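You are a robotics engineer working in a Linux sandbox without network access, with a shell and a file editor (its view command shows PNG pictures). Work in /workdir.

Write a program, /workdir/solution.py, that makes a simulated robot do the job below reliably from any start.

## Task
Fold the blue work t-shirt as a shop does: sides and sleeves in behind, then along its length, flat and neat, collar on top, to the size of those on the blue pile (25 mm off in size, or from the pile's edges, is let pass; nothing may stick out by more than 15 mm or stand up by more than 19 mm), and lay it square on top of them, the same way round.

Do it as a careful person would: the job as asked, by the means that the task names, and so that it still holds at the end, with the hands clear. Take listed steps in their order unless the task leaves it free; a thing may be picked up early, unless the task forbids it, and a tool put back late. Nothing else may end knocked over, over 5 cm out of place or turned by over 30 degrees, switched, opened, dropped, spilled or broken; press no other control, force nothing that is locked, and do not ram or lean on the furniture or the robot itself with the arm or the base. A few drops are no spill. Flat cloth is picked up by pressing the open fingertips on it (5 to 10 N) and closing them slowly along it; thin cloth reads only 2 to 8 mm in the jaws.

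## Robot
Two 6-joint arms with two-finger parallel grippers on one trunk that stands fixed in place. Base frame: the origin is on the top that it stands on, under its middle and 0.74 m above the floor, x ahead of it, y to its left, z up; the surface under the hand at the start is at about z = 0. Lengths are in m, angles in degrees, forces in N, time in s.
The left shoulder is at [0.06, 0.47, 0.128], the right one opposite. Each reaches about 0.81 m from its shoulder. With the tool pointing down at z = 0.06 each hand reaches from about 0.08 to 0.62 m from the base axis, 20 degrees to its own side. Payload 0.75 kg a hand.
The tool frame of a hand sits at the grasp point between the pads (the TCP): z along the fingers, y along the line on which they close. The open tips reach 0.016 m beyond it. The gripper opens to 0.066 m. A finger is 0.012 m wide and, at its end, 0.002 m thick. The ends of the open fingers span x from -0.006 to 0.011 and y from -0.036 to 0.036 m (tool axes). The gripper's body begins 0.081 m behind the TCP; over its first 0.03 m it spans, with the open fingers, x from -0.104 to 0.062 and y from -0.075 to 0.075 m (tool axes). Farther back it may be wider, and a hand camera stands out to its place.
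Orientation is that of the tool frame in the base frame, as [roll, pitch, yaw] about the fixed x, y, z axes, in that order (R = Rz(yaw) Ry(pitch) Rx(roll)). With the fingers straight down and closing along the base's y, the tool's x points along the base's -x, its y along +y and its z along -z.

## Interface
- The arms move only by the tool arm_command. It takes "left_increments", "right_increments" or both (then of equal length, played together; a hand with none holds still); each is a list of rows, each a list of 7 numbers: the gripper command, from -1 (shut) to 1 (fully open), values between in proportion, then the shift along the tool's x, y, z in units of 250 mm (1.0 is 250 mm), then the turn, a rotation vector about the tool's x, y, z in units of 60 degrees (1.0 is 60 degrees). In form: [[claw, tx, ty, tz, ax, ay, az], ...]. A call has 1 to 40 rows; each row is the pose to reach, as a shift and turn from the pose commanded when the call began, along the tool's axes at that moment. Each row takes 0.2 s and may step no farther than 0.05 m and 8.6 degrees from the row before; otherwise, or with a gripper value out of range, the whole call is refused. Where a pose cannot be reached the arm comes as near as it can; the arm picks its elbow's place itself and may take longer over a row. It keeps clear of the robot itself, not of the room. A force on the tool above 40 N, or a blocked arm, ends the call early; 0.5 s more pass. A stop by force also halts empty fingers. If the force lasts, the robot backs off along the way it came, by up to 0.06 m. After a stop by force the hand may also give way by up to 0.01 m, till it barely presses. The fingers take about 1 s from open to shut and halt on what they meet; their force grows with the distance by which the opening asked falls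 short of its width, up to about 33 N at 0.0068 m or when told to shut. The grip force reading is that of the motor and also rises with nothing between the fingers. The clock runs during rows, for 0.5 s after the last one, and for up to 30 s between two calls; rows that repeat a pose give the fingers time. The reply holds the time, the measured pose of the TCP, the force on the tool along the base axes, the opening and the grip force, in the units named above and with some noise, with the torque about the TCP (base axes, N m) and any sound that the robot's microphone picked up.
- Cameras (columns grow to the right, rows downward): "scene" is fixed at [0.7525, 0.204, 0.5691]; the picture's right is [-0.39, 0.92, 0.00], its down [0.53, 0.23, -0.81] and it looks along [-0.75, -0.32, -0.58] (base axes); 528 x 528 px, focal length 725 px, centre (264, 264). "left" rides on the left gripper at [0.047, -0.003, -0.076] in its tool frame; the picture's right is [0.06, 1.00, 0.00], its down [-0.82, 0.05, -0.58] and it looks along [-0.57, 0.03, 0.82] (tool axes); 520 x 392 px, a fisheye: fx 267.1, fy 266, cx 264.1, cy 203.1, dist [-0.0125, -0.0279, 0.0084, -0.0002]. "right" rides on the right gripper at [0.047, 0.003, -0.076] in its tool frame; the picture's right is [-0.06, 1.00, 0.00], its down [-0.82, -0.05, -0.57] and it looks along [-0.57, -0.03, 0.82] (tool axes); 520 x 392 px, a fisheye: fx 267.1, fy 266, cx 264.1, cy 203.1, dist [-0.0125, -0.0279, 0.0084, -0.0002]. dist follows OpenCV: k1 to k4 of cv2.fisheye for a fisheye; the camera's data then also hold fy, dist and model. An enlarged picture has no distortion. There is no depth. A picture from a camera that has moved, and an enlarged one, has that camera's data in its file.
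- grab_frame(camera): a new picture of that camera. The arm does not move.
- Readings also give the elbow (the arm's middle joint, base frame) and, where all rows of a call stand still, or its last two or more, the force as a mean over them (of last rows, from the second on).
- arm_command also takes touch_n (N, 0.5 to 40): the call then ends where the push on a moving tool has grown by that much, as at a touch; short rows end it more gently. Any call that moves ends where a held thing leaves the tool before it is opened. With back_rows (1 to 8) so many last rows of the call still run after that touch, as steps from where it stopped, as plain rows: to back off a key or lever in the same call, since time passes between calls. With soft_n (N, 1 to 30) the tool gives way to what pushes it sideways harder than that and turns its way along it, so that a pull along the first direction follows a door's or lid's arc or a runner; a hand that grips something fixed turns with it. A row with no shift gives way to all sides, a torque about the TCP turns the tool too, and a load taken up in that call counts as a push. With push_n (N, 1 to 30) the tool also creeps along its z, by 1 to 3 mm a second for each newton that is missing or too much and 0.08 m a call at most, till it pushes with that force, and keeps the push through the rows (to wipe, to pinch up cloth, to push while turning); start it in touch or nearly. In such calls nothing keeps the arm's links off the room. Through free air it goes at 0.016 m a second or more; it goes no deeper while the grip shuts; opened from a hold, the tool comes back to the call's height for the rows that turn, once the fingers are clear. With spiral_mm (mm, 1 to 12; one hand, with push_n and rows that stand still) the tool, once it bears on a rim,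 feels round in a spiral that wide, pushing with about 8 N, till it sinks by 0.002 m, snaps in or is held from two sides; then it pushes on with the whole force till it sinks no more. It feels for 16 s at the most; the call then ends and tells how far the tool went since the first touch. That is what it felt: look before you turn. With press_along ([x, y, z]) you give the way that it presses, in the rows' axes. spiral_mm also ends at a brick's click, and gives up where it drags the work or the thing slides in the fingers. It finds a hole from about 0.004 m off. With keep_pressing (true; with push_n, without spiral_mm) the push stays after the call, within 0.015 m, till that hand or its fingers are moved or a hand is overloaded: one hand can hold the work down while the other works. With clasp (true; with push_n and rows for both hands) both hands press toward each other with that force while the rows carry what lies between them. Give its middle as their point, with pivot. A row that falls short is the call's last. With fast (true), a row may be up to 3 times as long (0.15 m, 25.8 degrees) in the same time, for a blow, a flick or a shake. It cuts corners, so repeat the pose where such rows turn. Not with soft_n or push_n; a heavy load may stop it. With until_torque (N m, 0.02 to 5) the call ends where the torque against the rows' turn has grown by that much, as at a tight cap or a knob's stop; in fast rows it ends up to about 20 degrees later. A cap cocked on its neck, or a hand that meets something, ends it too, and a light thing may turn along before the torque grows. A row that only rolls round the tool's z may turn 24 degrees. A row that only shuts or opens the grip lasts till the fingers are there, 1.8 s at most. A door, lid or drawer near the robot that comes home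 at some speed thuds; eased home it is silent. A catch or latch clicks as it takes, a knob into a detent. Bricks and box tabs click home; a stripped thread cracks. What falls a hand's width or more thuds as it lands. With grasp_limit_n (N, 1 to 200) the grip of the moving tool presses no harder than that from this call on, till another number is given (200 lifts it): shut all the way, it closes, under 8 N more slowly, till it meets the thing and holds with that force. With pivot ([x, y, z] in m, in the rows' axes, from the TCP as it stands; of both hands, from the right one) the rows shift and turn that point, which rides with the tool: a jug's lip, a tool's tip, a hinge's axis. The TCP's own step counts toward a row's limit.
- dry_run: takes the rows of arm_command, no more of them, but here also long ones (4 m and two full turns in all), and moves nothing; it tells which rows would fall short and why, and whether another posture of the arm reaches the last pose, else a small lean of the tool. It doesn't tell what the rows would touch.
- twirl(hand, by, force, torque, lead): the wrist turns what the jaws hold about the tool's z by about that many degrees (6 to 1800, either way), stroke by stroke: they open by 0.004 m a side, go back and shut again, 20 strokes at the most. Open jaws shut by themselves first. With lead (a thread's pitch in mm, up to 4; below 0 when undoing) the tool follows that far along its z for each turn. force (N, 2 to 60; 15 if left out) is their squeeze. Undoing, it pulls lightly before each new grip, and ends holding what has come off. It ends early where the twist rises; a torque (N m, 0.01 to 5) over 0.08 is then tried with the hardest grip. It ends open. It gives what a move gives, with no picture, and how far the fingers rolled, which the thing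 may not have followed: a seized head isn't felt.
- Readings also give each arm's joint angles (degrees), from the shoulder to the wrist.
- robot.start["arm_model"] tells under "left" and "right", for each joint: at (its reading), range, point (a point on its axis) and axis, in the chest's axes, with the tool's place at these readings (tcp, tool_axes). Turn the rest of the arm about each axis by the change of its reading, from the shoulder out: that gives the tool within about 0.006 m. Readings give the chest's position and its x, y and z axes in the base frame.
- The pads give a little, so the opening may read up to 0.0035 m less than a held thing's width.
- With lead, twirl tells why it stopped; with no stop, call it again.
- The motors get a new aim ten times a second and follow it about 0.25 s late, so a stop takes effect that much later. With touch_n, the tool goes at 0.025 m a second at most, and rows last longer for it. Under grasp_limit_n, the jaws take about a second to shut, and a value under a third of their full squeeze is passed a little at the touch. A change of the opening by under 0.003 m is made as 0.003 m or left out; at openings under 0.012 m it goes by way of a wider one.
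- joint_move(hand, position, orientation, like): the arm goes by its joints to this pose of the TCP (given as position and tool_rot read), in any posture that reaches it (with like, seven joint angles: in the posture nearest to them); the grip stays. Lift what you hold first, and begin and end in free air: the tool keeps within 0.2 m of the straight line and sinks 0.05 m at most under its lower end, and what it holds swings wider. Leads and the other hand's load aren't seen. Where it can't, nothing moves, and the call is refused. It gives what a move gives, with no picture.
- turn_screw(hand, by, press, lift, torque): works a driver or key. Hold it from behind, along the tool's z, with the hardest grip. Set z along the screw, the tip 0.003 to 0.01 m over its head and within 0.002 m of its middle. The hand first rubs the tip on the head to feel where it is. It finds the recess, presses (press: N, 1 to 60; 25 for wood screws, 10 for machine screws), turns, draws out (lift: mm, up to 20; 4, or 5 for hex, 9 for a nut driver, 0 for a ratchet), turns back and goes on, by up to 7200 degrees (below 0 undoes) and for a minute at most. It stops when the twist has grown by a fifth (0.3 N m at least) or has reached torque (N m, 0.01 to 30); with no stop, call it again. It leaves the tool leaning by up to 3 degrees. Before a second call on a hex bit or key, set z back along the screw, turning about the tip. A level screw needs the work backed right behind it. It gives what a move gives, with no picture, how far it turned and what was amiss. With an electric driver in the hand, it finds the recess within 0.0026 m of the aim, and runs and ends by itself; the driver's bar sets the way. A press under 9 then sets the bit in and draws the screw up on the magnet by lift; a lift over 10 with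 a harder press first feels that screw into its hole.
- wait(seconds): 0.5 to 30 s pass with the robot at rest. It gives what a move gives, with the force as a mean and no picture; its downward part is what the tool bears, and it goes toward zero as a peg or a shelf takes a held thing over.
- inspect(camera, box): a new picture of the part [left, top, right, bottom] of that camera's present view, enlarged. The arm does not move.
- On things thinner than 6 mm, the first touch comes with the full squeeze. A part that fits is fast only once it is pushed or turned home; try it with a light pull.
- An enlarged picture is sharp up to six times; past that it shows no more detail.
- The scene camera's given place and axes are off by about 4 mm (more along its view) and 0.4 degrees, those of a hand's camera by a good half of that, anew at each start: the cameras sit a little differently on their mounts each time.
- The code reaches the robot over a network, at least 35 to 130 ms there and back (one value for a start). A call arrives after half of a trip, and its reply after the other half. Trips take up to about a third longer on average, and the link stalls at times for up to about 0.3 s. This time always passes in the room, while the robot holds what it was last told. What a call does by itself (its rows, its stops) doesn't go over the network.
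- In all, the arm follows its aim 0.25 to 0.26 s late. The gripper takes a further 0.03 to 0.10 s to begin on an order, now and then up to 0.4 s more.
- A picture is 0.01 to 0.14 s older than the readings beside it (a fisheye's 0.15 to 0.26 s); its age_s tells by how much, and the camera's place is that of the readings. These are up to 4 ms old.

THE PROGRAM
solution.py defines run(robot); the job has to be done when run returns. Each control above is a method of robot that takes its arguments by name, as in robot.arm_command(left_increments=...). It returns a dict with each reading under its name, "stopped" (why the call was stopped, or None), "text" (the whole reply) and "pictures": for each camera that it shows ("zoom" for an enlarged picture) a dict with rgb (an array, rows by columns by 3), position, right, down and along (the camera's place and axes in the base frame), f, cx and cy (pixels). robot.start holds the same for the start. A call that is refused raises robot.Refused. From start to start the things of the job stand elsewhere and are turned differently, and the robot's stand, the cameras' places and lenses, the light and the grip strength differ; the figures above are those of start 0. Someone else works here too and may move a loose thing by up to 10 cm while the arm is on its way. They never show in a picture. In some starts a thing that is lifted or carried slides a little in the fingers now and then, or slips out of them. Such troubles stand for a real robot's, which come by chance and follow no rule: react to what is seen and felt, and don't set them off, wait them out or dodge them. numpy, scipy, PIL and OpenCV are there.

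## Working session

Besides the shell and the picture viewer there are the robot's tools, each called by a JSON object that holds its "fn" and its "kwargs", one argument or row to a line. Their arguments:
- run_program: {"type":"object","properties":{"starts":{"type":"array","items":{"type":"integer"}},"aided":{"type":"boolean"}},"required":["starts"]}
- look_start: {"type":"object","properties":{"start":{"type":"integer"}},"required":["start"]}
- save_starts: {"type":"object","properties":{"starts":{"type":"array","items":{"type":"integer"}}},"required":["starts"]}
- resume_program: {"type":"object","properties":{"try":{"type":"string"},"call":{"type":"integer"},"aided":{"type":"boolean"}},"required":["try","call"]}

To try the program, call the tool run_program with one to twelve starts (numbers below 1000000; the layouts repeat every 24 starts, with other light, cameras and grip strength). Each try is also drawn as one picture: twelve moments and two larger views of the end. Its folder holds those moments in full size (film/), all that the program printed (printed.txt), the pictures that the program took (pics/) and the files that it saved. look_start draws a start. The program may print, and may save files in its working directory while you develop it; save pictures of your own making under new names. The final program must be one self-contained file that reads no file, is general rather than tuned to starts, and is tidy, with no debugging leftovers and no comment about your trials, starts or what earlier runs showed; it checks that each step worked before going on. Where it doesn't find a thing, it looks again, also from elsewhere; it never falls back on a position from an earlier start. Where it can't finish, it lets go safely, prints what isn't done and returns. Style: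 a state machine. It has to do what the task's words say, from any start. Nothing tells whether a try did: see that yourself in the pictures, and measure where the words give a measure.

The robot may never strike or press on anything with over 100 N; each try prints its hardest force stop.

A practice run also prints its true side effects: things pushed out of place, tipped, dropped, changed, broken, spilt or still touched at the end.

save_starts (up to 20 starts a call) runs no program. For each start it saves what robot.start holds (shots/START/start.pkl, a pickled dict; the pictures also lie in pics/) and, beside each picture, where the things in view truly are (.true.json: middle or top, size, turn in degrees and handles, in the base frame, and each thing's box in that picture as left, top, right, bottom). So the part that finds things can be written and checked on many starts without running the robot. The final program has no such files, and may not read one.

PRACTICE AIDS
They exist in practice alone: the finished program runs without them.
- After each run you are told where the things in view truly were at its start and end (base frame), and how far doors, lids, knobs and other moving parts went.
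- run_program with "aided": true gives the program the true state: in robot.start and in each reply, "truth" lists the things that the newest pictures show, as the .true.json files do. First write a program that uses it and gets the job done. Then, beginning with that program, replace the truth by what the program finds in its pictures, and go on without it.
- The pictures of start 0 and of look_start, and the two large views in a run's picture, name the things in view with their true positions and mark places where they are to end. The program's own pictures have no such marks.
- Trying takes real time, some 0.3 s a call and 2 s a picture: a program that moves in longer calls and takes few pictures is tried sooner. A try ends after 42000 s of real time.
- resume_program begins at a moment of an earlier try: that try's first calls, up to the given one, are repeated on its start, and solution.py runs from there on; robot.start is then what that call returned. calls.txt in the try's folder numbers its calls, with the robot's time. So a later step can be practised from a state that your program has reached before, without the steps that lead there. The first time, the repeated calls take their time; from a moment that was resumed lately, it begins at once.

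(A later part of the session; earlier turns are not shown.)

```bash
cd /workdir; wc -l dev/{core,find,motion,job}.py; cat dev/job.py
```

```text
  374 dev/core.py
  328 dev/find.py
  289 dev/motion.py
  491 dev/job.py
 1482 total
from motion import *


# ----------------------------------------------------------------- looking

def area(x_range, y_range):
    return Grid(x_range, y_range, 0.025).xy.reshape(-1, 2)


def around(points, margin):
    return area(*zip(np.min(points, 0) - margin, np.max(points, 0) + margin))


class Scout:
    """Looks at parts of the table with the hand cameras."""

    SURVEY = ((0.27, 0.38, 0.33, 20, 0), (0.38, 0.22, 0.27, 75, 0), (0.24, 0.20, 0.32, -15, 0),
              (0.26, 0.22, 0.18, -50, 24), (0.42, 0.18, 0.20, -125, 0), (0.32, 0.23, 0.40, -100, 0),
              (0.44, 0.40, 0.26, -85, 0), (0.48, 0.40, 0.17, -150, 0), (0.32, 0.40, 0.40, -55, 0),
              (0.46, 0.40, 0.24, 100, 0))

    def __init__(self, hands):
        self.hands = hands
        self.y_range = -0.45, 0.45

    def survey(self, higher):
        """Views of the whole table from many postures of both arms."""
        views = []
        for x, y, z, yaw, lean in self.SURVEY:
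            self.hands.move({hand: arm.reaching((x, -arm.sign * y, z + higher), -arm.sign * yaw, least=lean)
                             for hand, arm in self.hands.arm.items()}, rest=1, openings=dict.fromkeys(HANDS, OPEN))
            views += [self.hands.look(hand) for hand in HANDS]
        return views

    def pass_over(self, hand, places):
        """Views from straight above each of the places."""
        views, yaw = [], heading(places[-1] - places[0])
        for xy in places:
            self.hands.move({hand: self.hands.arm[hand].reaching(at(xy, 0.23), yaw, spare=8)},
                            rest=1, openings={hand: OPEN})
            views.append(self.hands.look(hand))
        return views

    def scan(self, points, height):
        """Views that show the points from nearly above, taken with the free hands side by side."""
        stands = [(hand, at(xy, height), yaw) for hand in self.hands.free() for arm in [self.hands.arm[hand]]
                  for xy in Grid((0.22, 0.53), (-0.6, 0.61), 0.06).xy.reshape(-1, 2) for yaw in (-90, -45, 0, 45, 90)
                  if self.y_range[0] < xy[1] < self.y_range[1] and xy[1] * arm.sign < 0.1 and arm.radius(xy) > 0.25
                  and arm.room(at(xy, height + 0.016), tool(yaw)) > 11]
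        shown = np.array([self._shows(tip, yaw, points) for _, tip, yaw in stands])
        views, unseen = [], shown.any(0)
        while True:
            stop = {hand: (self.hands.tip(hand), None) for hand in HANDS if self.hands.holds(hand)}
            seconds = np.array([2 + max(norm(tip - self.hands.tip(hand)) / 0.24,
                                        abs(yaw - heading(-self.hands.pose(hand)[1][:, 0])) / 42)
                                for hand, tip, yaw in stands])
            looking = {}
            while len(stop) < len(HANDS):
                gain = (shown & unseen).sum(1) * [self._fits(hand, tip, stop) for hand, tip, _ in stands]
                best = int((gain / seconds).argmax())
                if gain[best] <= 0.03 * len(points):
                    break
                hand, tip, yaw = stands[best]
                stop[hand] = looking[hand] = tip, tool(yaw)
                unseen &= ~shown[best]
            if not looking:
                return views
            aside = {hand: self.hands.parked(hand) for hand in HANDS
                     if hand not in stop and not self._fits(hand, self.hands.tip(hand), stop)}
            self.hands.move({**looking, **aside}, rest=1, openings=dict.fromkeys(looking, OPEN))
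            views += [self.hands.look(hand) for hand in looking]

    def _fits(self, hand, tip, others):
        return hand not in others and all(self.hands.arm[hand].sign * (place[1] - tip[1]) > 0.29
                                          for place, _ in others.values())

    @staticmethod
    def _shows(tip, yaw, points):
        """The points that lie in the band beneath the camera or in the gap between the fingers."""
        ahead, aside = ((points - tip[:2] + 0.047 * direction(yaw)) @ rot_z(yaw)[:2, :2]).T / (tip[2] + 0.08)
        return (ahead > -0.07) & ((ahead < 0.42) & (np.abs(aside) < 0.85) | (ahead < 0.8) & (np.abs(aside) < 0.22))

    def find(self, what, finder, points):
        """Runs a finder on views of the points; looks again from other heights and more widely."""
        for height, margin in ((0.29, 0), (0.33, 0.08), (0.22, 0.2)):
            found = finder(self.scan(around(points, margin) if margin else points, height))
            if found is not None:
                return found
        raise Failed(f"{what} was not found")


# --------------------------------------------------------------------- job

class Job:
    """The state machine. Each state does one step, checks it and returns the next state."""

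    # Where the pile stands during the work, and where the strip lies: the shirt with its sides folded in.
    WORK_X, WORK_Y = (0.355, 0.375), 0.122
    STRIP_NEAR_X, STRIP_HEM_Y = 0.18, 0.205
    # The hands hold the cross fold this far from its middle, and lean by this much more to keep the sides in.
    HALF_GRIP, TWIST = 0.065, 9
    ELBOW_ROOM = 0.049  # a wall may stand beside the table
    # The hanging strip's way to the pile's collar end: x, y, z and the part of the quarter turn that is still to go.
    SWING = ((0.285, -0.03, 0.36, 0.8), (0.26, -0.01, 0.40, 0.64), (0.24, 0.0, 0.41, 0.44), (0.205, 0.02, 0.41, 0.22),
             (0.17, 0.05, 0.39, 0.0))

    def __init__(self, robot):
        self.hands = Hands(robot)
        self.arm = self.hands.arm
        self.scout = Scout(self.hands)
        self.pile = self.home = self.print_place = None
        self.shoulder = self.corner = self.heap = self.flat = self.strip = self.packet = None
        self.corner_in_fingers = self.fold_in_fingers = 0.0
        self.retries = 0
        self.undone = ["folding the shirt and laying it on the pile"]

    def run(self):
        state, visits = self.survey, {}
        try:
            while state is not None:
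                self.retries = visits[state] = visits.get(state, -1) + 1
                if self.retries > 3:
                    raise Failed(f"the step '{state.__name__}' did not work")
                note(self, state.__name__)
                state = state()
< truncated lines 183-279 >
...00165):
            return self.spread
        self.hands.release(LEFT)
        return self.take_corner

    def spread(self):
        """Hangs the shirt from the shoulder and the hem corner, and lays it face up across the pile."""
        hem_y = max(self.pile.centre[1] + 0.275, 0.4)
        top_y = hem_y - SHOULDER_TO_CORNER + self.corner_in_fingers - 0.014
        self.hands.carry(self.both((0.36, self.corner[1] + 0.03, 0.25), (0.4, top_y - 0.03, 0.45)),
                         self.both((0.45, hem_y, 0.57), (0.47, top_y, 0.55)),
                         self.both((0.55, hem_y, 0.56), (0.56, top_y, 0.52)), rest=2)
        note(self, "up")
        self.hands.carry(self.both((0.55, hem_y - 0.007, 0.472), (0.55, top_y, 0.435)),
                         self.both((0.225, hem_y - 0.01, 0.18), (0.26, top_y, 0.135)),
                         self.both((0.208, hem_y - 0.007, 0.1), (0.243, top_y, 0.07)), step=0.04)
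        self.hands.grip(dict.fromkeys(HANDS, 0.046))
        self.hands.move(self.both((0.24, hem_y + 0.02, 0.19), (0.26, top_y - 0.02, 0.18)))
        self.find_flat(area((0.28, 0.62), (top_y - 0.13, hem_y + 0.07)))
        return self.pull_hem if self.flat.pleat > 0.02 else self.fold_sides

    def pull_hem(self):
        """Slides the far hem corner outward to draw a pleat out of the hem."""
        points = self.flat.outline.points
        start = points[self.flat.corner] + 0.014 * self.flat.outline.inward(points[self.flat.corner], 0.025)
        self.hands.make_way(LEFT, [start])
        self.hands.slide(LEFT, start, start + self.flat.pleat * (self.flat.outward + 0.1 * self.flat.down), 0.013)
        self.find_flat(area((0.28, 0.62), (points[:, 1].min() - 0.06, points[:, 1].max() + 0.06)))
        return self.pull_hem if self.flat.pleat > 0.028 and not self.retries else self.fold_sides

    def fold_sides(self):
        """Hangs the shirt along the far side's fold, then lays it back and forth so the near side goes under."""
        shoulder, hem = self.flat.fold_line(STRIP_WIDTH)
        down = unit(hem - shoulder)
        shoulder, hem, yaw = shoulder + 0.015 * down, hem - 0.015 * down, heading(down)
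        note(self, "side", shoulder, hem)
        self.hands.pinch({LEFT: (hem, self.arm[LEFT].reaching(at(hem, 0), yaw - 180, yaw - 180, spare=26)[1]),
                          RIGHT: (shoulder, self.arm[RIGHT].reaching(at(shoulder, 0), yaw, yaw)[1])}, opening=0.045)
        span, width, near, hem_y = SHOULDER_TO_HEM - 0.024, STRIP_WIDTH, self.STRIP_NEAR_X, self.STRIP_HEM_Y

        def stop(x, z, left=(0.0, 0.0), slack=0.0, y=hem_y):
            return {LEFT: self.arm[LEFT].reaching((x + left[0], y - slack / 2, z + left[1]), -90),
                    RIGHT: self.arm[RIGHT].reaching((x, y - span + slack / 2, z), 90)}

        if not self.hands.lifts(stop(0.45, 0.13, slack=0.03, y=hem[1]), step=0.04):
            self.hands.release(*HANDS)
            self.find_flat(around([shoulder, hem], 0.14))
            return self.fold_sides
        self.hands.carry(stop(0.39, 0.35, slack=0.01, y=hem[1] - 0.02), stop(0.37, 0.53, y=hem[1] - 0.07),
                         stop(0.37, 0.53), step=0.04, rest=2)
        note(self, "hang2")
        self.hands.carry(stop(0.37, 0.46, (0, 0.015)), stop(near, width + 0.016, (0.01, 0.013)), step=0.03, rest=2)
        note(self, "turn")
        far, on_pile = near + width + 0.001, (-0.005, PILE_HEIGHT)
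        self.hands.carry(stop(near + 0.56 * width, 0.605 * width, (0, 0.025)), stop(far, 0.04, on_pile),
                         stop(far + 0.013, 0.014, on_pile, 0.025), step=0.03)
        self.hands.grip(dict.fromkeys(HANDS, 0.03))
        self.hands.move(stop(far + 0.025, 0.13, on_pile, 0.01))
        self.find_strip(area((0.15, 0.59), (hem_y - span - 0.08, self.pile.centre[1] + 0.19)))
        return self.take_fold

    def take_fold(self):
        """Pinches all layers of the strip near both ends of the fold across it."""
        middle, across = self.cross_fold()
        half = self.HALF_GRIP
        note(self, "strip", vars(self.strip), vars(self.pile), middle)
        grips = {hand: (tip[:2], axes) for hand, (tip, axes) in self.pair(middle, half, across, 0.0).items()}
        self.hands.move(self.pair(middle, half + 0.02, across, 0.16))
        pressed = self.hands.pinch(grips, floor=ON_TABLE, opening=OPEN, force=13, firm=21)
        self.hands.carry(self.pair(middle, half, across, 0.07), step=0.02)
        note(self, "lifted")
        thin = [hand for hand in HANDS if self.hands.opening(hand) < 0.0048]
        if thin:
            self.hands.take_ridge(pressed, thin)
        self.fold_in_fingers = 0.04 if thin else 0.015
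        return self.lay_on_pile

    def lay_on_pile(self):
        """Hangs the strip from the fold, turns it, and draws it onto the pile with the collar trailing."""
        middle, across = self.cross_fold()
        half = norm((self.hands.tip(LEFT) - self.hands.tip(RIGHT))[:2]) / 2 + 0.003
        line = self.pile.heading + 90

        def over_pile(before_fold, z, trail=0, aside=0.0):
            return self.pair(self.pile.point(self.pile.length / 2 - before_fold, aside), half, line,
                             PILE_HEIGHT + z, self.TWIST, trail)

        self.hands.carry(self.pair(middle, half - 0.0015, across, 0.15),
                         self.pair(middle + [-0.012, 0.01], half, across - 5, 0.27, self.TWIST / 2),
                         *(self.pair((x, y), half, line + (across - line) * left, z, self.TWIST)
                           for x, y, z, left in self.SWING),
                         over_pile(0.39, 0.33, 18, -0.03), over_pile(0.4, 0.313, 26), step=0.035, rest=2)
        note(self, "hang3")
        self.hands.carry(over_pile(0.4, 0.282, 28), over_pile(0.37, 0.25, 28), over_pile(0.205, 0.13, 4), step=0.03)
        note(self, "mid")
        self.hands.carry(over_pile(self.fold_in_fingers + 0.018, 0.025), over_pile(self.fold_in_fingers, 0.012),
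                         step=0.03, rest=1)
        note(self, "down")
        self.hands.grip(dict.fromkeys(HANDS, 0.024))
        self.hands.move(over_pile(-0.015, 0.03), over_pile(-0.022, 0.05), over_pile(0.0, 0.1), step=0.03)
        note(self, "laid")
        return self.smooth

    def smooth(self):
        """Presses the fold and the side edges flat, then strokes the front out from its middle."""
        end, side = self.pile.length / 2 - 0.018, self.pile.width / 2 - 0.022
        pats = [self.on_shirt(end, left, 2 * side / 3) for left in (side / 3, -side / 3)]
        pats += [self.on_shirt(end - back, 0, side) for back in (0.26, 0.17, 0.08)]
        strokes = [[self.on_shirt(end - back, 0, half, 4) for half in (0.068, 0.083)] for back in (0.09, 0.17, 0.25)]
        self.hands.stroke([(pat, pat) for pat in pats] + strokes, SHIRT_TOP)
        note(self, "patted")
        return self.square_up

    def square_up(self):
        """Slides the shirt under pressed finger tips where it lies off the pile; it follows them with some play."""
        self.find_packet()
        along, aside = -self.packet.shift
        note(self, "packet", vars(self.packet))
        strokes = []
        if abs(along) > 0.009:
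            half = np.sign(along) * min(0.85 * abs(along) + 0.008, 0.03)
            strokes.append([self.on_shirt(0.02 + 0.09 * np.sign(along) + end, 0, 0.085) for end in (-half, half)])
        if abs(aside) > 0.005:
            half = np.sign(aside) * min(0.65 * abs(aside) + 0.0045, 0.025)
            strokes.append([self.on_shirt(-0.1, end, 0.085) for end in (-half, half)])
        if not strokes or self.retries == 2:
            return self.check_fold
        self.hands.move(self.pair(self.pile.centre, 0.15, 90, 0.2))
        self.hands.stroke(strokes, SHIRT_TOP, force=5)
        return self.square_up

    def check_fold(self):
        """Compares the shirt's size, its edges and the place of its print with those of the pile."""
        packet = self.packet
        off_print = np.abs(packet.print_place - self.print_place).max()
        print(f"The shirt measures {packet.size[0] * 1000:.0f} x {packet.size[1] * 1000:.0f} mm; its edges lie up to "
              f"{packet.off_edges * 1000:.0f} mm and its print {off_print * 1000:.0f} mm from those of the pile.")
        if max(packet.off_edges, off_print) > TOLERANCE:
            self.undone.insert(1, "getting the shirt square on the pile")
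        if packet.off_size > TOLERANCE:
            self.undone.insert(1, "folding the shirt to the pile's size")
        del self.undone[0]
        return self.return_pile

    def return_pile(self):
        """Pushes the pile back to where it was."""
        steer = np.clip(heading(self.home.centre - self.pile.centre) - 88, -4, min(8, self.home.heading + 16))
        goal = self.clear_of_foot(self.home.moved(self.home.centre, steer))
        for _ in range(7):
            self.push_pile(goal, 0.04)
            self.find_pile(ON_SHIRT)
            if norm(self.pile.centre - self.home.centre) < 0.033 and abs(self.pile.heading - self.home.heading) < 22:
                note(self, "end")
                self.undone.pop()
                return None
        raise Failed("the pile could not be pushed back to its place")

    # Poses of the hands

    def both(self, left, right):
        return {LEFT: self.arm[LEFT].reaching(left), RIGHT: self.arm[RIGHT].reaching(right)}

    def cross_fold(self):
        """The middle and the heading of the fold across the strip."""
        return self.strip.point(self.pile.length / 2 + 0.018, 0), self.strip.heading + 90

    def pair(self, middle, half, line, z, twist=0.0, trail=0.0):
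        """Both hands on a fold, leaning away from each other; they roll about it by `trail`, or as reach takes."""
        rolls = [Rotation.from_rotvec(at(direction(line), 0) * roll, degrees=True).as_matrix()
                 for roll in sorted(range(-60 if middle[0] > 0.22 else -6, 61, 2), key=lambda roll: abs(roll - trail))]
        poses = {}
        for hand, inward, tilt in ((LEFT, line - 180, 26), (RIGHT, line, 24)):
            arm, tip = self.arm[hand], at(middle - half * direction(inward), z)
            options = [roll @ tool(inward, tilt + twist, inward) for roll in rolls]
            options.sort(key=lambda axes: max(arm.elbow_out(tip, axes), self.ELBOW_ROOM))
            poses[hand] = arm.first_in_reach(tip, options, 8)
        return poses

    def on_shirt(self, along, left, half, twist=0.0):
        """Spots for both hands side by side on the pile."""
        poses = self.pair(self.pile.point(along, left), half, self.pile.heading + 90, 0.1, twist)
        return {hand: (tip[:2], axes) for hand, (tip, axes) in poses.items()}

    @staticmethod
    def resting_place(pile):
        return pile.point(-0.04, 0.01)

    def escort(self, pile):
        """Where the right hand holds the shoulder, with some slack, while the hem corner rests on the pile."""
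        corner = self.resting_place(pile)
        y = np.clip(corner[1] - 0.48, -0.4, 0.09)
        rise = np.sqrt(max((SHOULDER_TO_CORNER - 0.07) ** 2 - (corner[1] - y) ** 2, 0.01))
        return {RIGHT: self.arm[RIGHT].reaching((0.35, y, PILE_HEIGHT + min(rise, 0.36)))}

    def clear_of_foot(self, box):
        """The box, moved ahead as far as it takes to stay off the left arm's foot."""
        def room(box):
            whole = box.length / 2 + 0.03, box.width / 2 + 0.01
            return norm(np.maximum(np.abs(box.own(self.arm[LEFT].shoulder[:2])) - whole, 0))

        while room(box) < min(room(self.home) + 0.01, 0.11):
            box = box.moved(box.centre + [0.002, 0], box.heading)
        return box

    def push_pile(self, goal, *how):
        """One push toward a goal, on a way that keeps clear of the left arm's foot."""
        way = goal.centre - self.pile.centre
        way *= min(1, Push.LONGEST / norm(way))
        for part in (0.4, 0.6, 0.8, 1.0):
            passing = goal.moved(self.pile.centre + way * part, self.pile.heading * (1 - part) + goal.heading * part)
            way[0] += (self.clear_of_foot(passing).centre[0] - passing.centre[0]) / part
        note(self, "push", self.pile.centre, self.pile.heading, self.pile.centre + way, goal.heading)
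        self.pile = self.hands.push(self.pile, goal.moved(self.pile.centre + way, goal.heading), *how)
        note(self, "plan", self.pile.centre, self.pile.heading)

    # Finding things again

    def read_heap(self, chart):
        self.heap = largest_cloth(chart, self.pile)
        ends = self.heap and ends_of_heap(self.heap)
        if ends:
            self.shoulder, self.corner = ends
        return ends

    def find_ends(self, shoulder, corner):
        def finder(views):
            heap = largest_cloth(Chart(views, ON_TABLE), self.pile)
            ends = heap and [nearest_corner(heap, point, 0.06) for point in (shoulder, corner)]
            return (heap, *ends) if ends and all(end is not None for end in ends) else None

        points = around([shoulder, corner], 0.1)
        self.heap, self.shoulder, self.corner = self.scout.find("the shirt's shoulder or corner", finder, points)

    def find_flat(self, points):
        def finder(views):
            outline = largest_cloth(Chart(views, ON_TABLE))
            flat = outline and FlatShirt(outline)
            return flat if flat and flat.is_spread() else None

        self.flat = self.scout.find("a spread shirt", finder, points)

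    def find_strip(self, points):
        def finder(views):
            strip = find_strip(Chart(views, ON_TABLE), self.pile)
            if strip is not None:
                whole = Box(strip.point((NECK_TO_CORNER - strip.length) / 2, 0), strip.heading, NECK_TO_CORNER,
                            strip.width)
                self.pile = track_box(Chart(views, ON_PILE), self.pile, whole) or self.pile
            return strip

        self.strip = self.scout.find("the shirt with its sides folded in", finder, points)
        self.pile = self.pile.moved(self.pile.point(0, -0.004), self.pile.heading + 1.9)  # its top shirt, after pushes

    def find_packet(self):
        """Seen from over the pile's middle, the shirt hides the edges of those beneath it."""
        self.hands.move(self.pair(self.pile.point(-0.08, 0), 0.12, 90, 0.2))
        self.hands.park(RIGHT)
        views = self.scout.pass_over(LEFT, [self.pile.point(along, 0) for along in (-0.13, -0.01, 0.11)])
        self.packet = find_packet(views, self.pile) or self.scout.find(
            "the folded shirt", lambda more: find_packet(views + more, self.pile), around(self.pile.corners(), 0.04))

    def find_pile(self, height=ON_PILE):
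        ends = [self.pile.point(along, left) for along in np.linspace(0.4, 1.15, 5) * self.pile.length / 2
                for left in np.linspace(-1.15, 1.15, 7) * self.pile.width / 2]
        self.pile = self.scout.find("the pile", lambda views: track_box(Chart(views, height), self.pile),
                                    np.array(ends))


def run(robot):
    Job(robot).run()
```

```bash
cd /workdir; cat dev/find.py | head -420
```

```text
from core import *


# ----------------------------------------------------------------- finding

class Failed(Exception):
    """A step did not work."""


class Outline:
    """A closed outline, counter-clockwise and with evenly spaced points."""

    SPACING = 0.002

    def __init__(self, grid, mask):
        self.grid, self.mask = grid, mask
        contour = max(cv2.findContours(mask.astype(np.uint8), cv2.RETR_EXTERNAL, cv2.CHAIN_APPROX_NONE)[0], key=len)
        points = gaussian_filter1d(grid.to_world(contour[:, 0]), 1.5, axis=0, mode="wrap")
        if cv2.contourArea(points.astype(np.float32), True) < 0:
            points = points[::-1]
        run = np.r_[0, np.cumsum(np.linalg.norm(np.diff(points, axis=0), axis=1))]
        self.points = np.column_stack([np.interp(np.arange(0, run[-1], self.SPACING), run, part) for part in points.T])
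        self.cells = grid.xy[mask]

    def turning(self, reach):
        """By how many degrees the outline turns at each point; corners are above zero, notches below."""
        steps = int(reach / self.SPACING)
        before = self.points - np.roll(self.points, steps, 0)
        return wrap(heading(np.roll(before, -steps, 0).T) - heading(before.T))

    def corners(self, least, reach=0.024):
        turning = self.turning(reach)
        peaks = turning == maximum_filter1d(turning, int(reach / self.SPACING) * 2 + 1, mode="wrap")
        return np.flatnonzero(peaks & (turning > least))

    def cloth_round(self, point, radius):
        return self.cells[np.linalg.norm(self.cells - point, axis=1) < radius]

    def inward(self, point, radius=0.04):
        return unit(self.cloth_round(point, radius).mean(0) - point)

    def bay(self):
        """The index of the deepest point of the largest hollow, and those of the ends of its mouth."""
        pixels = np.rint(self.points * 1e4).astype(np.int32)
        hull = np.sort(cv2.convexHull(pixels, returnPoints=False).ravel())
        best = 0, 0, 0, 0
        for first, last in zip(hull, np.r_[hull[1:], hull[0] + len(pixels)]):
            span = np.arange(first, last + 1) % len(pixels)
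            inward = direction(heading(self.points[span[-1]] - self.points[first]) + 90)
            depth = (self.points[span] - self.points[first]) @ inward
            best = max(best, (depth.max(), span[depth.argmax()], first, span[-1]))
        return best[1:]


def patches(mask, least_cells):
    """The connected parts of a mask without their holes, the largest first."""
    contours = cv2.findContours(mask.astype(np.uint8), cv2.RETR_EXTERNAL, cv2.CHAIN_APPROX_NONE)[0]
    return [cv2.drawContours(np.zeros(mask.shape, np.uint8), [contour], -1, 1, -1) > 0
            for contour in sorted(contours, key=cv2.contourArea, reverse=True)
            if cv2.contourArea(contour) >= least_cells]


class Box:
    """A rectangle on the table; its heading runs along its length, from the collar to the fold."""

    def __init__(self, centre, heading, length, width):
        self.centre, self.heading, self.length, self.width = np.array(centre, float), heading, length, width

    def axes(self):
        return rot_z(self.heading)[:2, :2]

    def point(self, along, left):
        return self.centre + self.axes() @ [along, left]

    def own(self, xy):
        return (xy - self.centre) @ self.axes()

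    def gap(self, xy):
        """How far points lie outside; below zero they are inside."""
        return (np.abs(self.own(xy)) - [self.length / 2, self.width / 2]).max(-1)

    def corners(self):
        return np.array([self.point(i * self.length / 2, j * self.width / 2) for i in (-1, 1) for j in (-1, 1)])

    def moved(self, centre, heading):
        return Box(centre, heading, self.length, self.width)


def reach_of_cloth(chart, mask, starts, way, span):
    """How far the cloth goes from each start in one direction; nan where its edge is not seen."""
    steps = np.arange(0, span, 0.001)
    rays = starts[:, None] + steps[:, None] * way
    first = chart.grid.sample(mask, rays).argmin(1)
    beyond = starts + (steps[first] + 0.004)[:, None] * way
    return np.where((first > 0) & chart.grid.sample(chart.seen, beyond), steps[first] - 0.0005, np.nan)


def edge_offsets(chart, mask, box, side, slack=0.035):
    """Along one side of a box, given as its outward normal: the places, and the cloth's edge from the centre."""
    normal, tangent = np.array(side), np.array([-side[1], side[0]])
    half = np.array([box.length, box.width]) / 2
    places = np.linspace(-0.75, 0.92 if side[1] else 0.75, 41 + 20 * abs(side[1])) * abs(half @ tangent)
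    places = np.sort(places * (tangent[0] or 1))
    depth = abs(half @ normal) - slack
    starts = box.centre + (places[:, None] * tangent + depth * normal) @ box.axes().T
    offsets = depth + reach_of_cloth(chart, mask, starts, box.axes() @ normal, 2 * slack)
    return places[~np.isnan(offsets)], offsets[~np.isnan(offsets)]


FOLD, COLLAR, LEFT_SIDE, RIGHT_SIDE = (1, 0), (-1, 0), (0, 1), (0, -1)


def fit_box(chart, mask, box, resize):
    """Settles a box on the edges of a folded shirt that are in view; None if they are too few."""
    for slack in (0.04, 0.025, 0.02):
        edges = {side: edge_offsets(chart, mask, box, side, slack) for side in (FOLD, LEFT_SIDE, RIGHT_SIDE)}
        edges = {side: edge for side, edge in edges.items() if len(edge[0]) >= (14 if resize or side == FOLD else 4)}
        if FOLD not in edges or len(edges) < (3 if resize else 2):
            return None
        slopes = [np.median((offsets[len(places) // 2:][:len(places) // 2] - offsets[:len(places) // 2])
                            / (places[len(places) // 2:][:len(places) // 2] - places[:len(places) // 2]))
                  for places, offsets in edges.values()]
        slope = np.average(slopes, weights=[np.ptp(places) ** 2 for places, _ in edges.values()])
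        far = {side: np.median(offsets - slope * places) for side, (places, offsets) in edges.items()}
        length, width = box.length, box.width
        if resize:
            collar = edge_offsets(chart, mask, box, COLLAR, 0.05)[1]
            if len(collar) < 14:
                return None
            length, width = far[FOLD] + np.percentile(collar, 92), far[LEFT_SIDE] + far[RIGHT_SIDE]
        left = np.mean([side[1] * (far[side] - width / 2) for side in far if side != FOLD])
        box = Box(box.point(far[FOLD] - length / 2, left), box.heading - np.degrees(slope), length, width)
    return box


def filled(mask):
    return np.any([np.zeros_like(mask)] + patches(mask, 500), axis=0)


def discover_pile(chart):
    """The pile is the broadest patch of cloth; of its two ends the collar's is the uneven one."""
    mask = filled(chart.cloth())
    depth = cv2.distanceTransform(mask.astype(np.uint8), cv2.DIST_L2, 5)
    if depth.max() * chart.grid.cell < 0.1:
        return None
    spine = patches(depth > 0.8 * depth.max(), 1)[0]
    corners = cv2.boxPoints(cv2.minAreaRect(chart.grid.xy[spine].astype(np.float32)))
    across, along = sorted((corners[1] - corners[0], corners[2] - corners[1]), key=norm)
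    rim = 1.6 * depth.max() * chart.grid.cell
    box = Box(corners.mean(0), heading(along), norm(along) + rim, norm(across) + rim)
    ends = [edge_offsets(chart, mask, box, side, 0.05) for side in (FOLD, COLLAR)]
    if min(len(places) for places, _ in ends) < 14:
        return None
    uneven = [np.std(offsets - np.polyval(np.polyfit(places, offsets, 1), places)) for places, offsets in ends]
    return fit_box(chart, mask, box.moved(box.centre, wrap(box.heading + 180 * (uneven[0] > uneven[1]))), True)


def track_box(chart, box, cover=None, shift=0.12, turn=24):
    """Finds a known folded shirt again near where it is expected, by the half with the fold."""
    mask = filled(chart.cloth())
    worth = np.where(mask, 1.0, np.where(chart.seen, -1.0, 0.0))
    if cover is not None:
        worth[cover.gap(chart.grid.xy) < 0.008] = 0
    ring = [(1, j) for j in np.linspace(-0.85, 0.85, 13)] + [(i, j) for i in np.linspace(0.2, 0.9, 5) for j in (-1, 1)]
    half = np.array([box.length, box.width]) / 2
    steps = np.arange(-shift, shift + 0.001, 0.008)
    shifts = np.stack(np.meshgrid(steps, steps), -1).reshape(-1, 1, 2)
    best = -np.inf, None
    for change in np.arange(-turn, turn + 1, 3):
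        trial = box.moved(box.centre, box.heading + change)
        inner, outer = (chart.grid.sample(worth, box.centre + shifts + (ring * (half + rim)) @ trial.axes().T).mean(1)
                        for rim in (-0.014, 0.014))
        score = 2 * inner - outer - 0.5 * np.linalg.norm(shifts[:, 0], axis=1) - 0.001 * abs(change)
        if score.max() > best[0]:
            best = score.max(), trial.moved(box.centre + shifts[score.argmax(), 0], trial.heading)
    return fit_box(chart, mask, best[1], False) if best[0] > 1.5 else None


def place_of_print(views, pile, z):
    """Where the print of the uppermost shirt lies, in the pile's axes."""
    face = Chart(views, z)
    printed = face.seen & (face.share < 0.5) & (pile.gap(face.grid.xy) < -0.04)
    return pile.own(face.grid.xy[printed].mean(0)) if printed.sum() > 500 else None


class Packet:
    """The measures of the folded shirt against the pile, along it and across it."""

    def __init__(self, cells, pile, print_place):
        own, half = pile.own(cells), np.array([pile.length, pile.width]) / 2
        low, high = own.min(0), own.max(0)
        shoulders = own[own[:, 0] < low[0] + 0.11, 1]
        self.size = np.sort(cv2.minAreaRect(1000 * own.astype(np.float32))[1])[::-1] / 1000
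        self.off_size = np.abs(self.size - 2 * half).max()
        self.off_edges = np.abs([low + half, high - half]).max()
        self.shift = np.array([low[0] + high[0], shoulders.min() + shoulders.max()]) / 2
        self.print_place = print_place


def find_packet(views, pile):
    chart, place = Chart(views, ON_SHIRT), place_of_print(views, pile, ON_SHIRT + 0.014)
    cloth = [patch for patch in patches(chart.cloth(), 5000) if chart.grid.sample(patch, pile.centre)]
    if not cloth or place is None or chart.seen[grow(cloth[0], 4) & ~cloth[0]].mean() < 0.6:
        return None
    return Packet(chart.grid.xy[cloth[0]], pile, place)


def right_end_of_table(chart):
    """Going right from the middle, the y at which the light table top ends."""
    x, y = chart.grid.xy[:, 0, 0], chart.grid.xy[0, :, 1]
    ended = (chart.dark | ~chart.seen)[(x > 0.25) & (x < 0.55)].mean(0) > 0.6
    return y[ended & (y < -0.3)].max(initial=y[0])


def largest_cloth(chart, beside=None):
    """The outline of the largest patch of cloth, leaving out what lies within a box."""
    mask = chart.cloth() if beside is None else chart.cloth() & (beside.gap(chart.grid.xy) > 0.014)
    found = patches(grow(shrink(mask, 3), 3), 5000)
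    return Outline(chart.grid, found[0]) if found else None


def ends_of_heap(heap):
    """The shoulder and the hem corner of one side of a shirt that was dropped in a curved heap.

    The shoulder is the tip of the narrow end. From there round the inside of the curve, the hem
    corner is the first corner of the broad end.
    """
    deepest, *mouth = heap.bay()
    narrow = min(mouth, key=lambda end: len(heap.cloth_round(heap.points[end], 0.16)))
    way = 1 if narrow == mouth[0] else -1
    count, corners = len(heap.points), heap.corners(42)
    corners = corners[heap.turning(0.05)[corners] > 42]
    if not len(corners):
        return None
    shoulder = min(corners, key=lambda corner: norm(heap.points[corner] - heap.points[narrow]))
    hem = min(corners, key=lambda corner: way * (corner - deepest) % count)
    return (heap.points[shoulder], heap.points[hem]) if shoulder != hem else None


def nearest_corner(outline, point, within):
    corners = outline.points[outline.corners(45)]
    distances = np.linalg.norm(corners - point, axis=1)
    return corners[distances.argmin()] if (distances < within).any() else None


def unlike_pile(views, pile, grid):
    """From 0 to 1, how much darker and duller than the pile's bare left part its top looks; prints don't count."""
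    along, left = pile.own(grid.xy).transpose(2, 0, 1)
    bare = (np.abs(along + 0.05) < 0.06) & (np.abs(left - 0.06) < 0.032)
    total, count = np.zeros((2, *bare.shape), np.float32)
    for view in views:
        rgb, valid = view.from_above(grid, PILE_HEIGHT)
        rgb, valid = cv2.GaussianBlur(rgb.astype(np.float32), (0, 0), 1.2), shrink(valid, 2)
        if (valid & bare).sum() > 500:
            hue = (rgb[..., 1] - rgb[..., 0]) / np.maximum(rgb[..., 2] - rgb[..., 0], 5)
            redder, darker, duller = (np.median(part[valid & bare]) - part
                                      for part in (hue, np.log(rgb.sum(-1) + 1), blueness(rgb)))
            plain = valid & (pile.gap(grid.xy) < -0.02) & ~grow((darker < -0.2) & (duller > 0.09), 3)
            total += plain * (redder / 0.04 + np.maximum(darker, 0) / 0.35 + duller / 0.1)
            count += plain
    return np.clip(total / (count + 1e-6) - 0.3, 0, 1)


def corner_on_pile(views, pile, expected):
    """The tip of a wedge of cloth that lies on the pile from the right."""
    grid = Grid(*zip(pile.centre - 0.2, pile.centre + 0.2), 0.002)
    cloth = unlike_pile(views, pile, grid)
    offsets = Grid((-0.04, 0.041), (-0.04, 0.041), grid.cell).xy.transpose(2, 0, 1)
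    near, scores = np.hypot(*offsets) < 0.04, []
    for way in (-120, -95, -70):
        wedge = near & (np.abs(wrap(heading(offsets) - pile.heading - way)) < 45)
        scores.append(cv2.filter2D(cloth, -1, wedge / wedge.sum() - (near ^ wedge) / (near ^ wedge).sum()))
    score = np.max(scores, 0) - (((grid.xy - expected) / [0.3, 0.17]) ** 2).sum(-1)
    return grid.xy[np.unravel_index(score.argmax(), score.shape)] + [0.005, -0.013] if score.max() > 0.45 else None


class FlatShirt:
    """A shirt that lies face up across the table, hem to the left, with its far half spread."""

    def __init__(self, outline):
        self.outline, points = outline, outline.points
        self.corner = int((points @ direction(58)).argmax())
        hem = self.walk(self.corner, 0.02, 0.2)
        self.outward = unit(hem[0] - hem[-1])
        self.down = direction(heading(self.outward) + 90)
        self.hem_bow = np.ptp(hem @ self.down)
        side = np.roll(np.arange(len(points)), -self.corner - 1)[::-1]
        from_hem = (points[self.corner] - points) @ self.down
        outward = (points - points[self.corner]) @ self.outward
        self.pleat = outward[(from_hem > 0.02) & (from_hem < 0.33)].max()  # it draws the corner in from the side
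        peaks = side[((from_hem == maximum_filter1d(from_hem, 31, mode="wrap")) & (outline.turning(0.02) > 20)
                      & (from_hem > from_hem[outward > -0.3].max() - 0.025))[side]]
        self.neck = int(peaks[0]) if len(peaks) else None

    def walk(self, start, first, last):
        """The outline's points between two distances from one of them, counter-clockwise."""
        steps = np.arange(round(first / Outline.SPACING), round(last / Outline.SPACING) + 1)
        return self.outline.points[(start + steps) % len(self.outline.points)]

    def is_spread(self):
        return (self.neck is not None and self.hem_bow < 0.025 and abs(heading(self.down) - 90) < 30
                and 0.88 < norm(np.subtract(*self.outline.points[[self.neck, self.corner]])) / NECK_TO_CORNER < 1.06)

    def fold_line(self, width):
        """Where the far side's fold meets the shoulder and the hem."""
        shoulder = self.walk(self.neck, 0, 1.1 * (width / 2 - NECK_WIDTH / 2) + 0.004)[-1]
        return shoulder, self.walk(self.corner, 0, HEM_WIDTH / 2 - width / 2 + 0.006)[-1]


def find_strip(chart, pile):
    """A shirt with its sides folded in and its hem on the pile, as a box that starts at the collar."""
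    outline = largest_cloth(chart)
    if outline is None:
        return None
    top = outline.points[:, 1].min()
    levels = np.arange(top + 0.07, pile.corners()[:, 1].min() - 0.025, 0.005)
    middle = np.column_stack([np.full(len(levels), np.median(outline.cells[:, 0])), levels])
    far, near = (reach_of_cloth(chart, outline.mask, middle, [way, 0], 0.25) for way in (1, -1))
    seen = ~np.isnan(far + near)
    if seen.sum() < 35:
        return None
    line = np.polyfit(levels[seen], (middle[:, 0] + (far - near) / 2)[seen], 1)
    down, origin = unit([line[0], 1]), np.array([np.polyval(line, top), top])
    along = (outline.points - origin) @ down
    if abs(heading(down) - 90) > 10 or np.ptp(np.percentile((far + near)[seen], (10, 90))) > 0.06:
        return None
    return Box(origin + down * (along.min() + pile.length / 2), heading(down), pile.length,
               float(np.median((far + near)[seen][-15:]) * down[1]))
```

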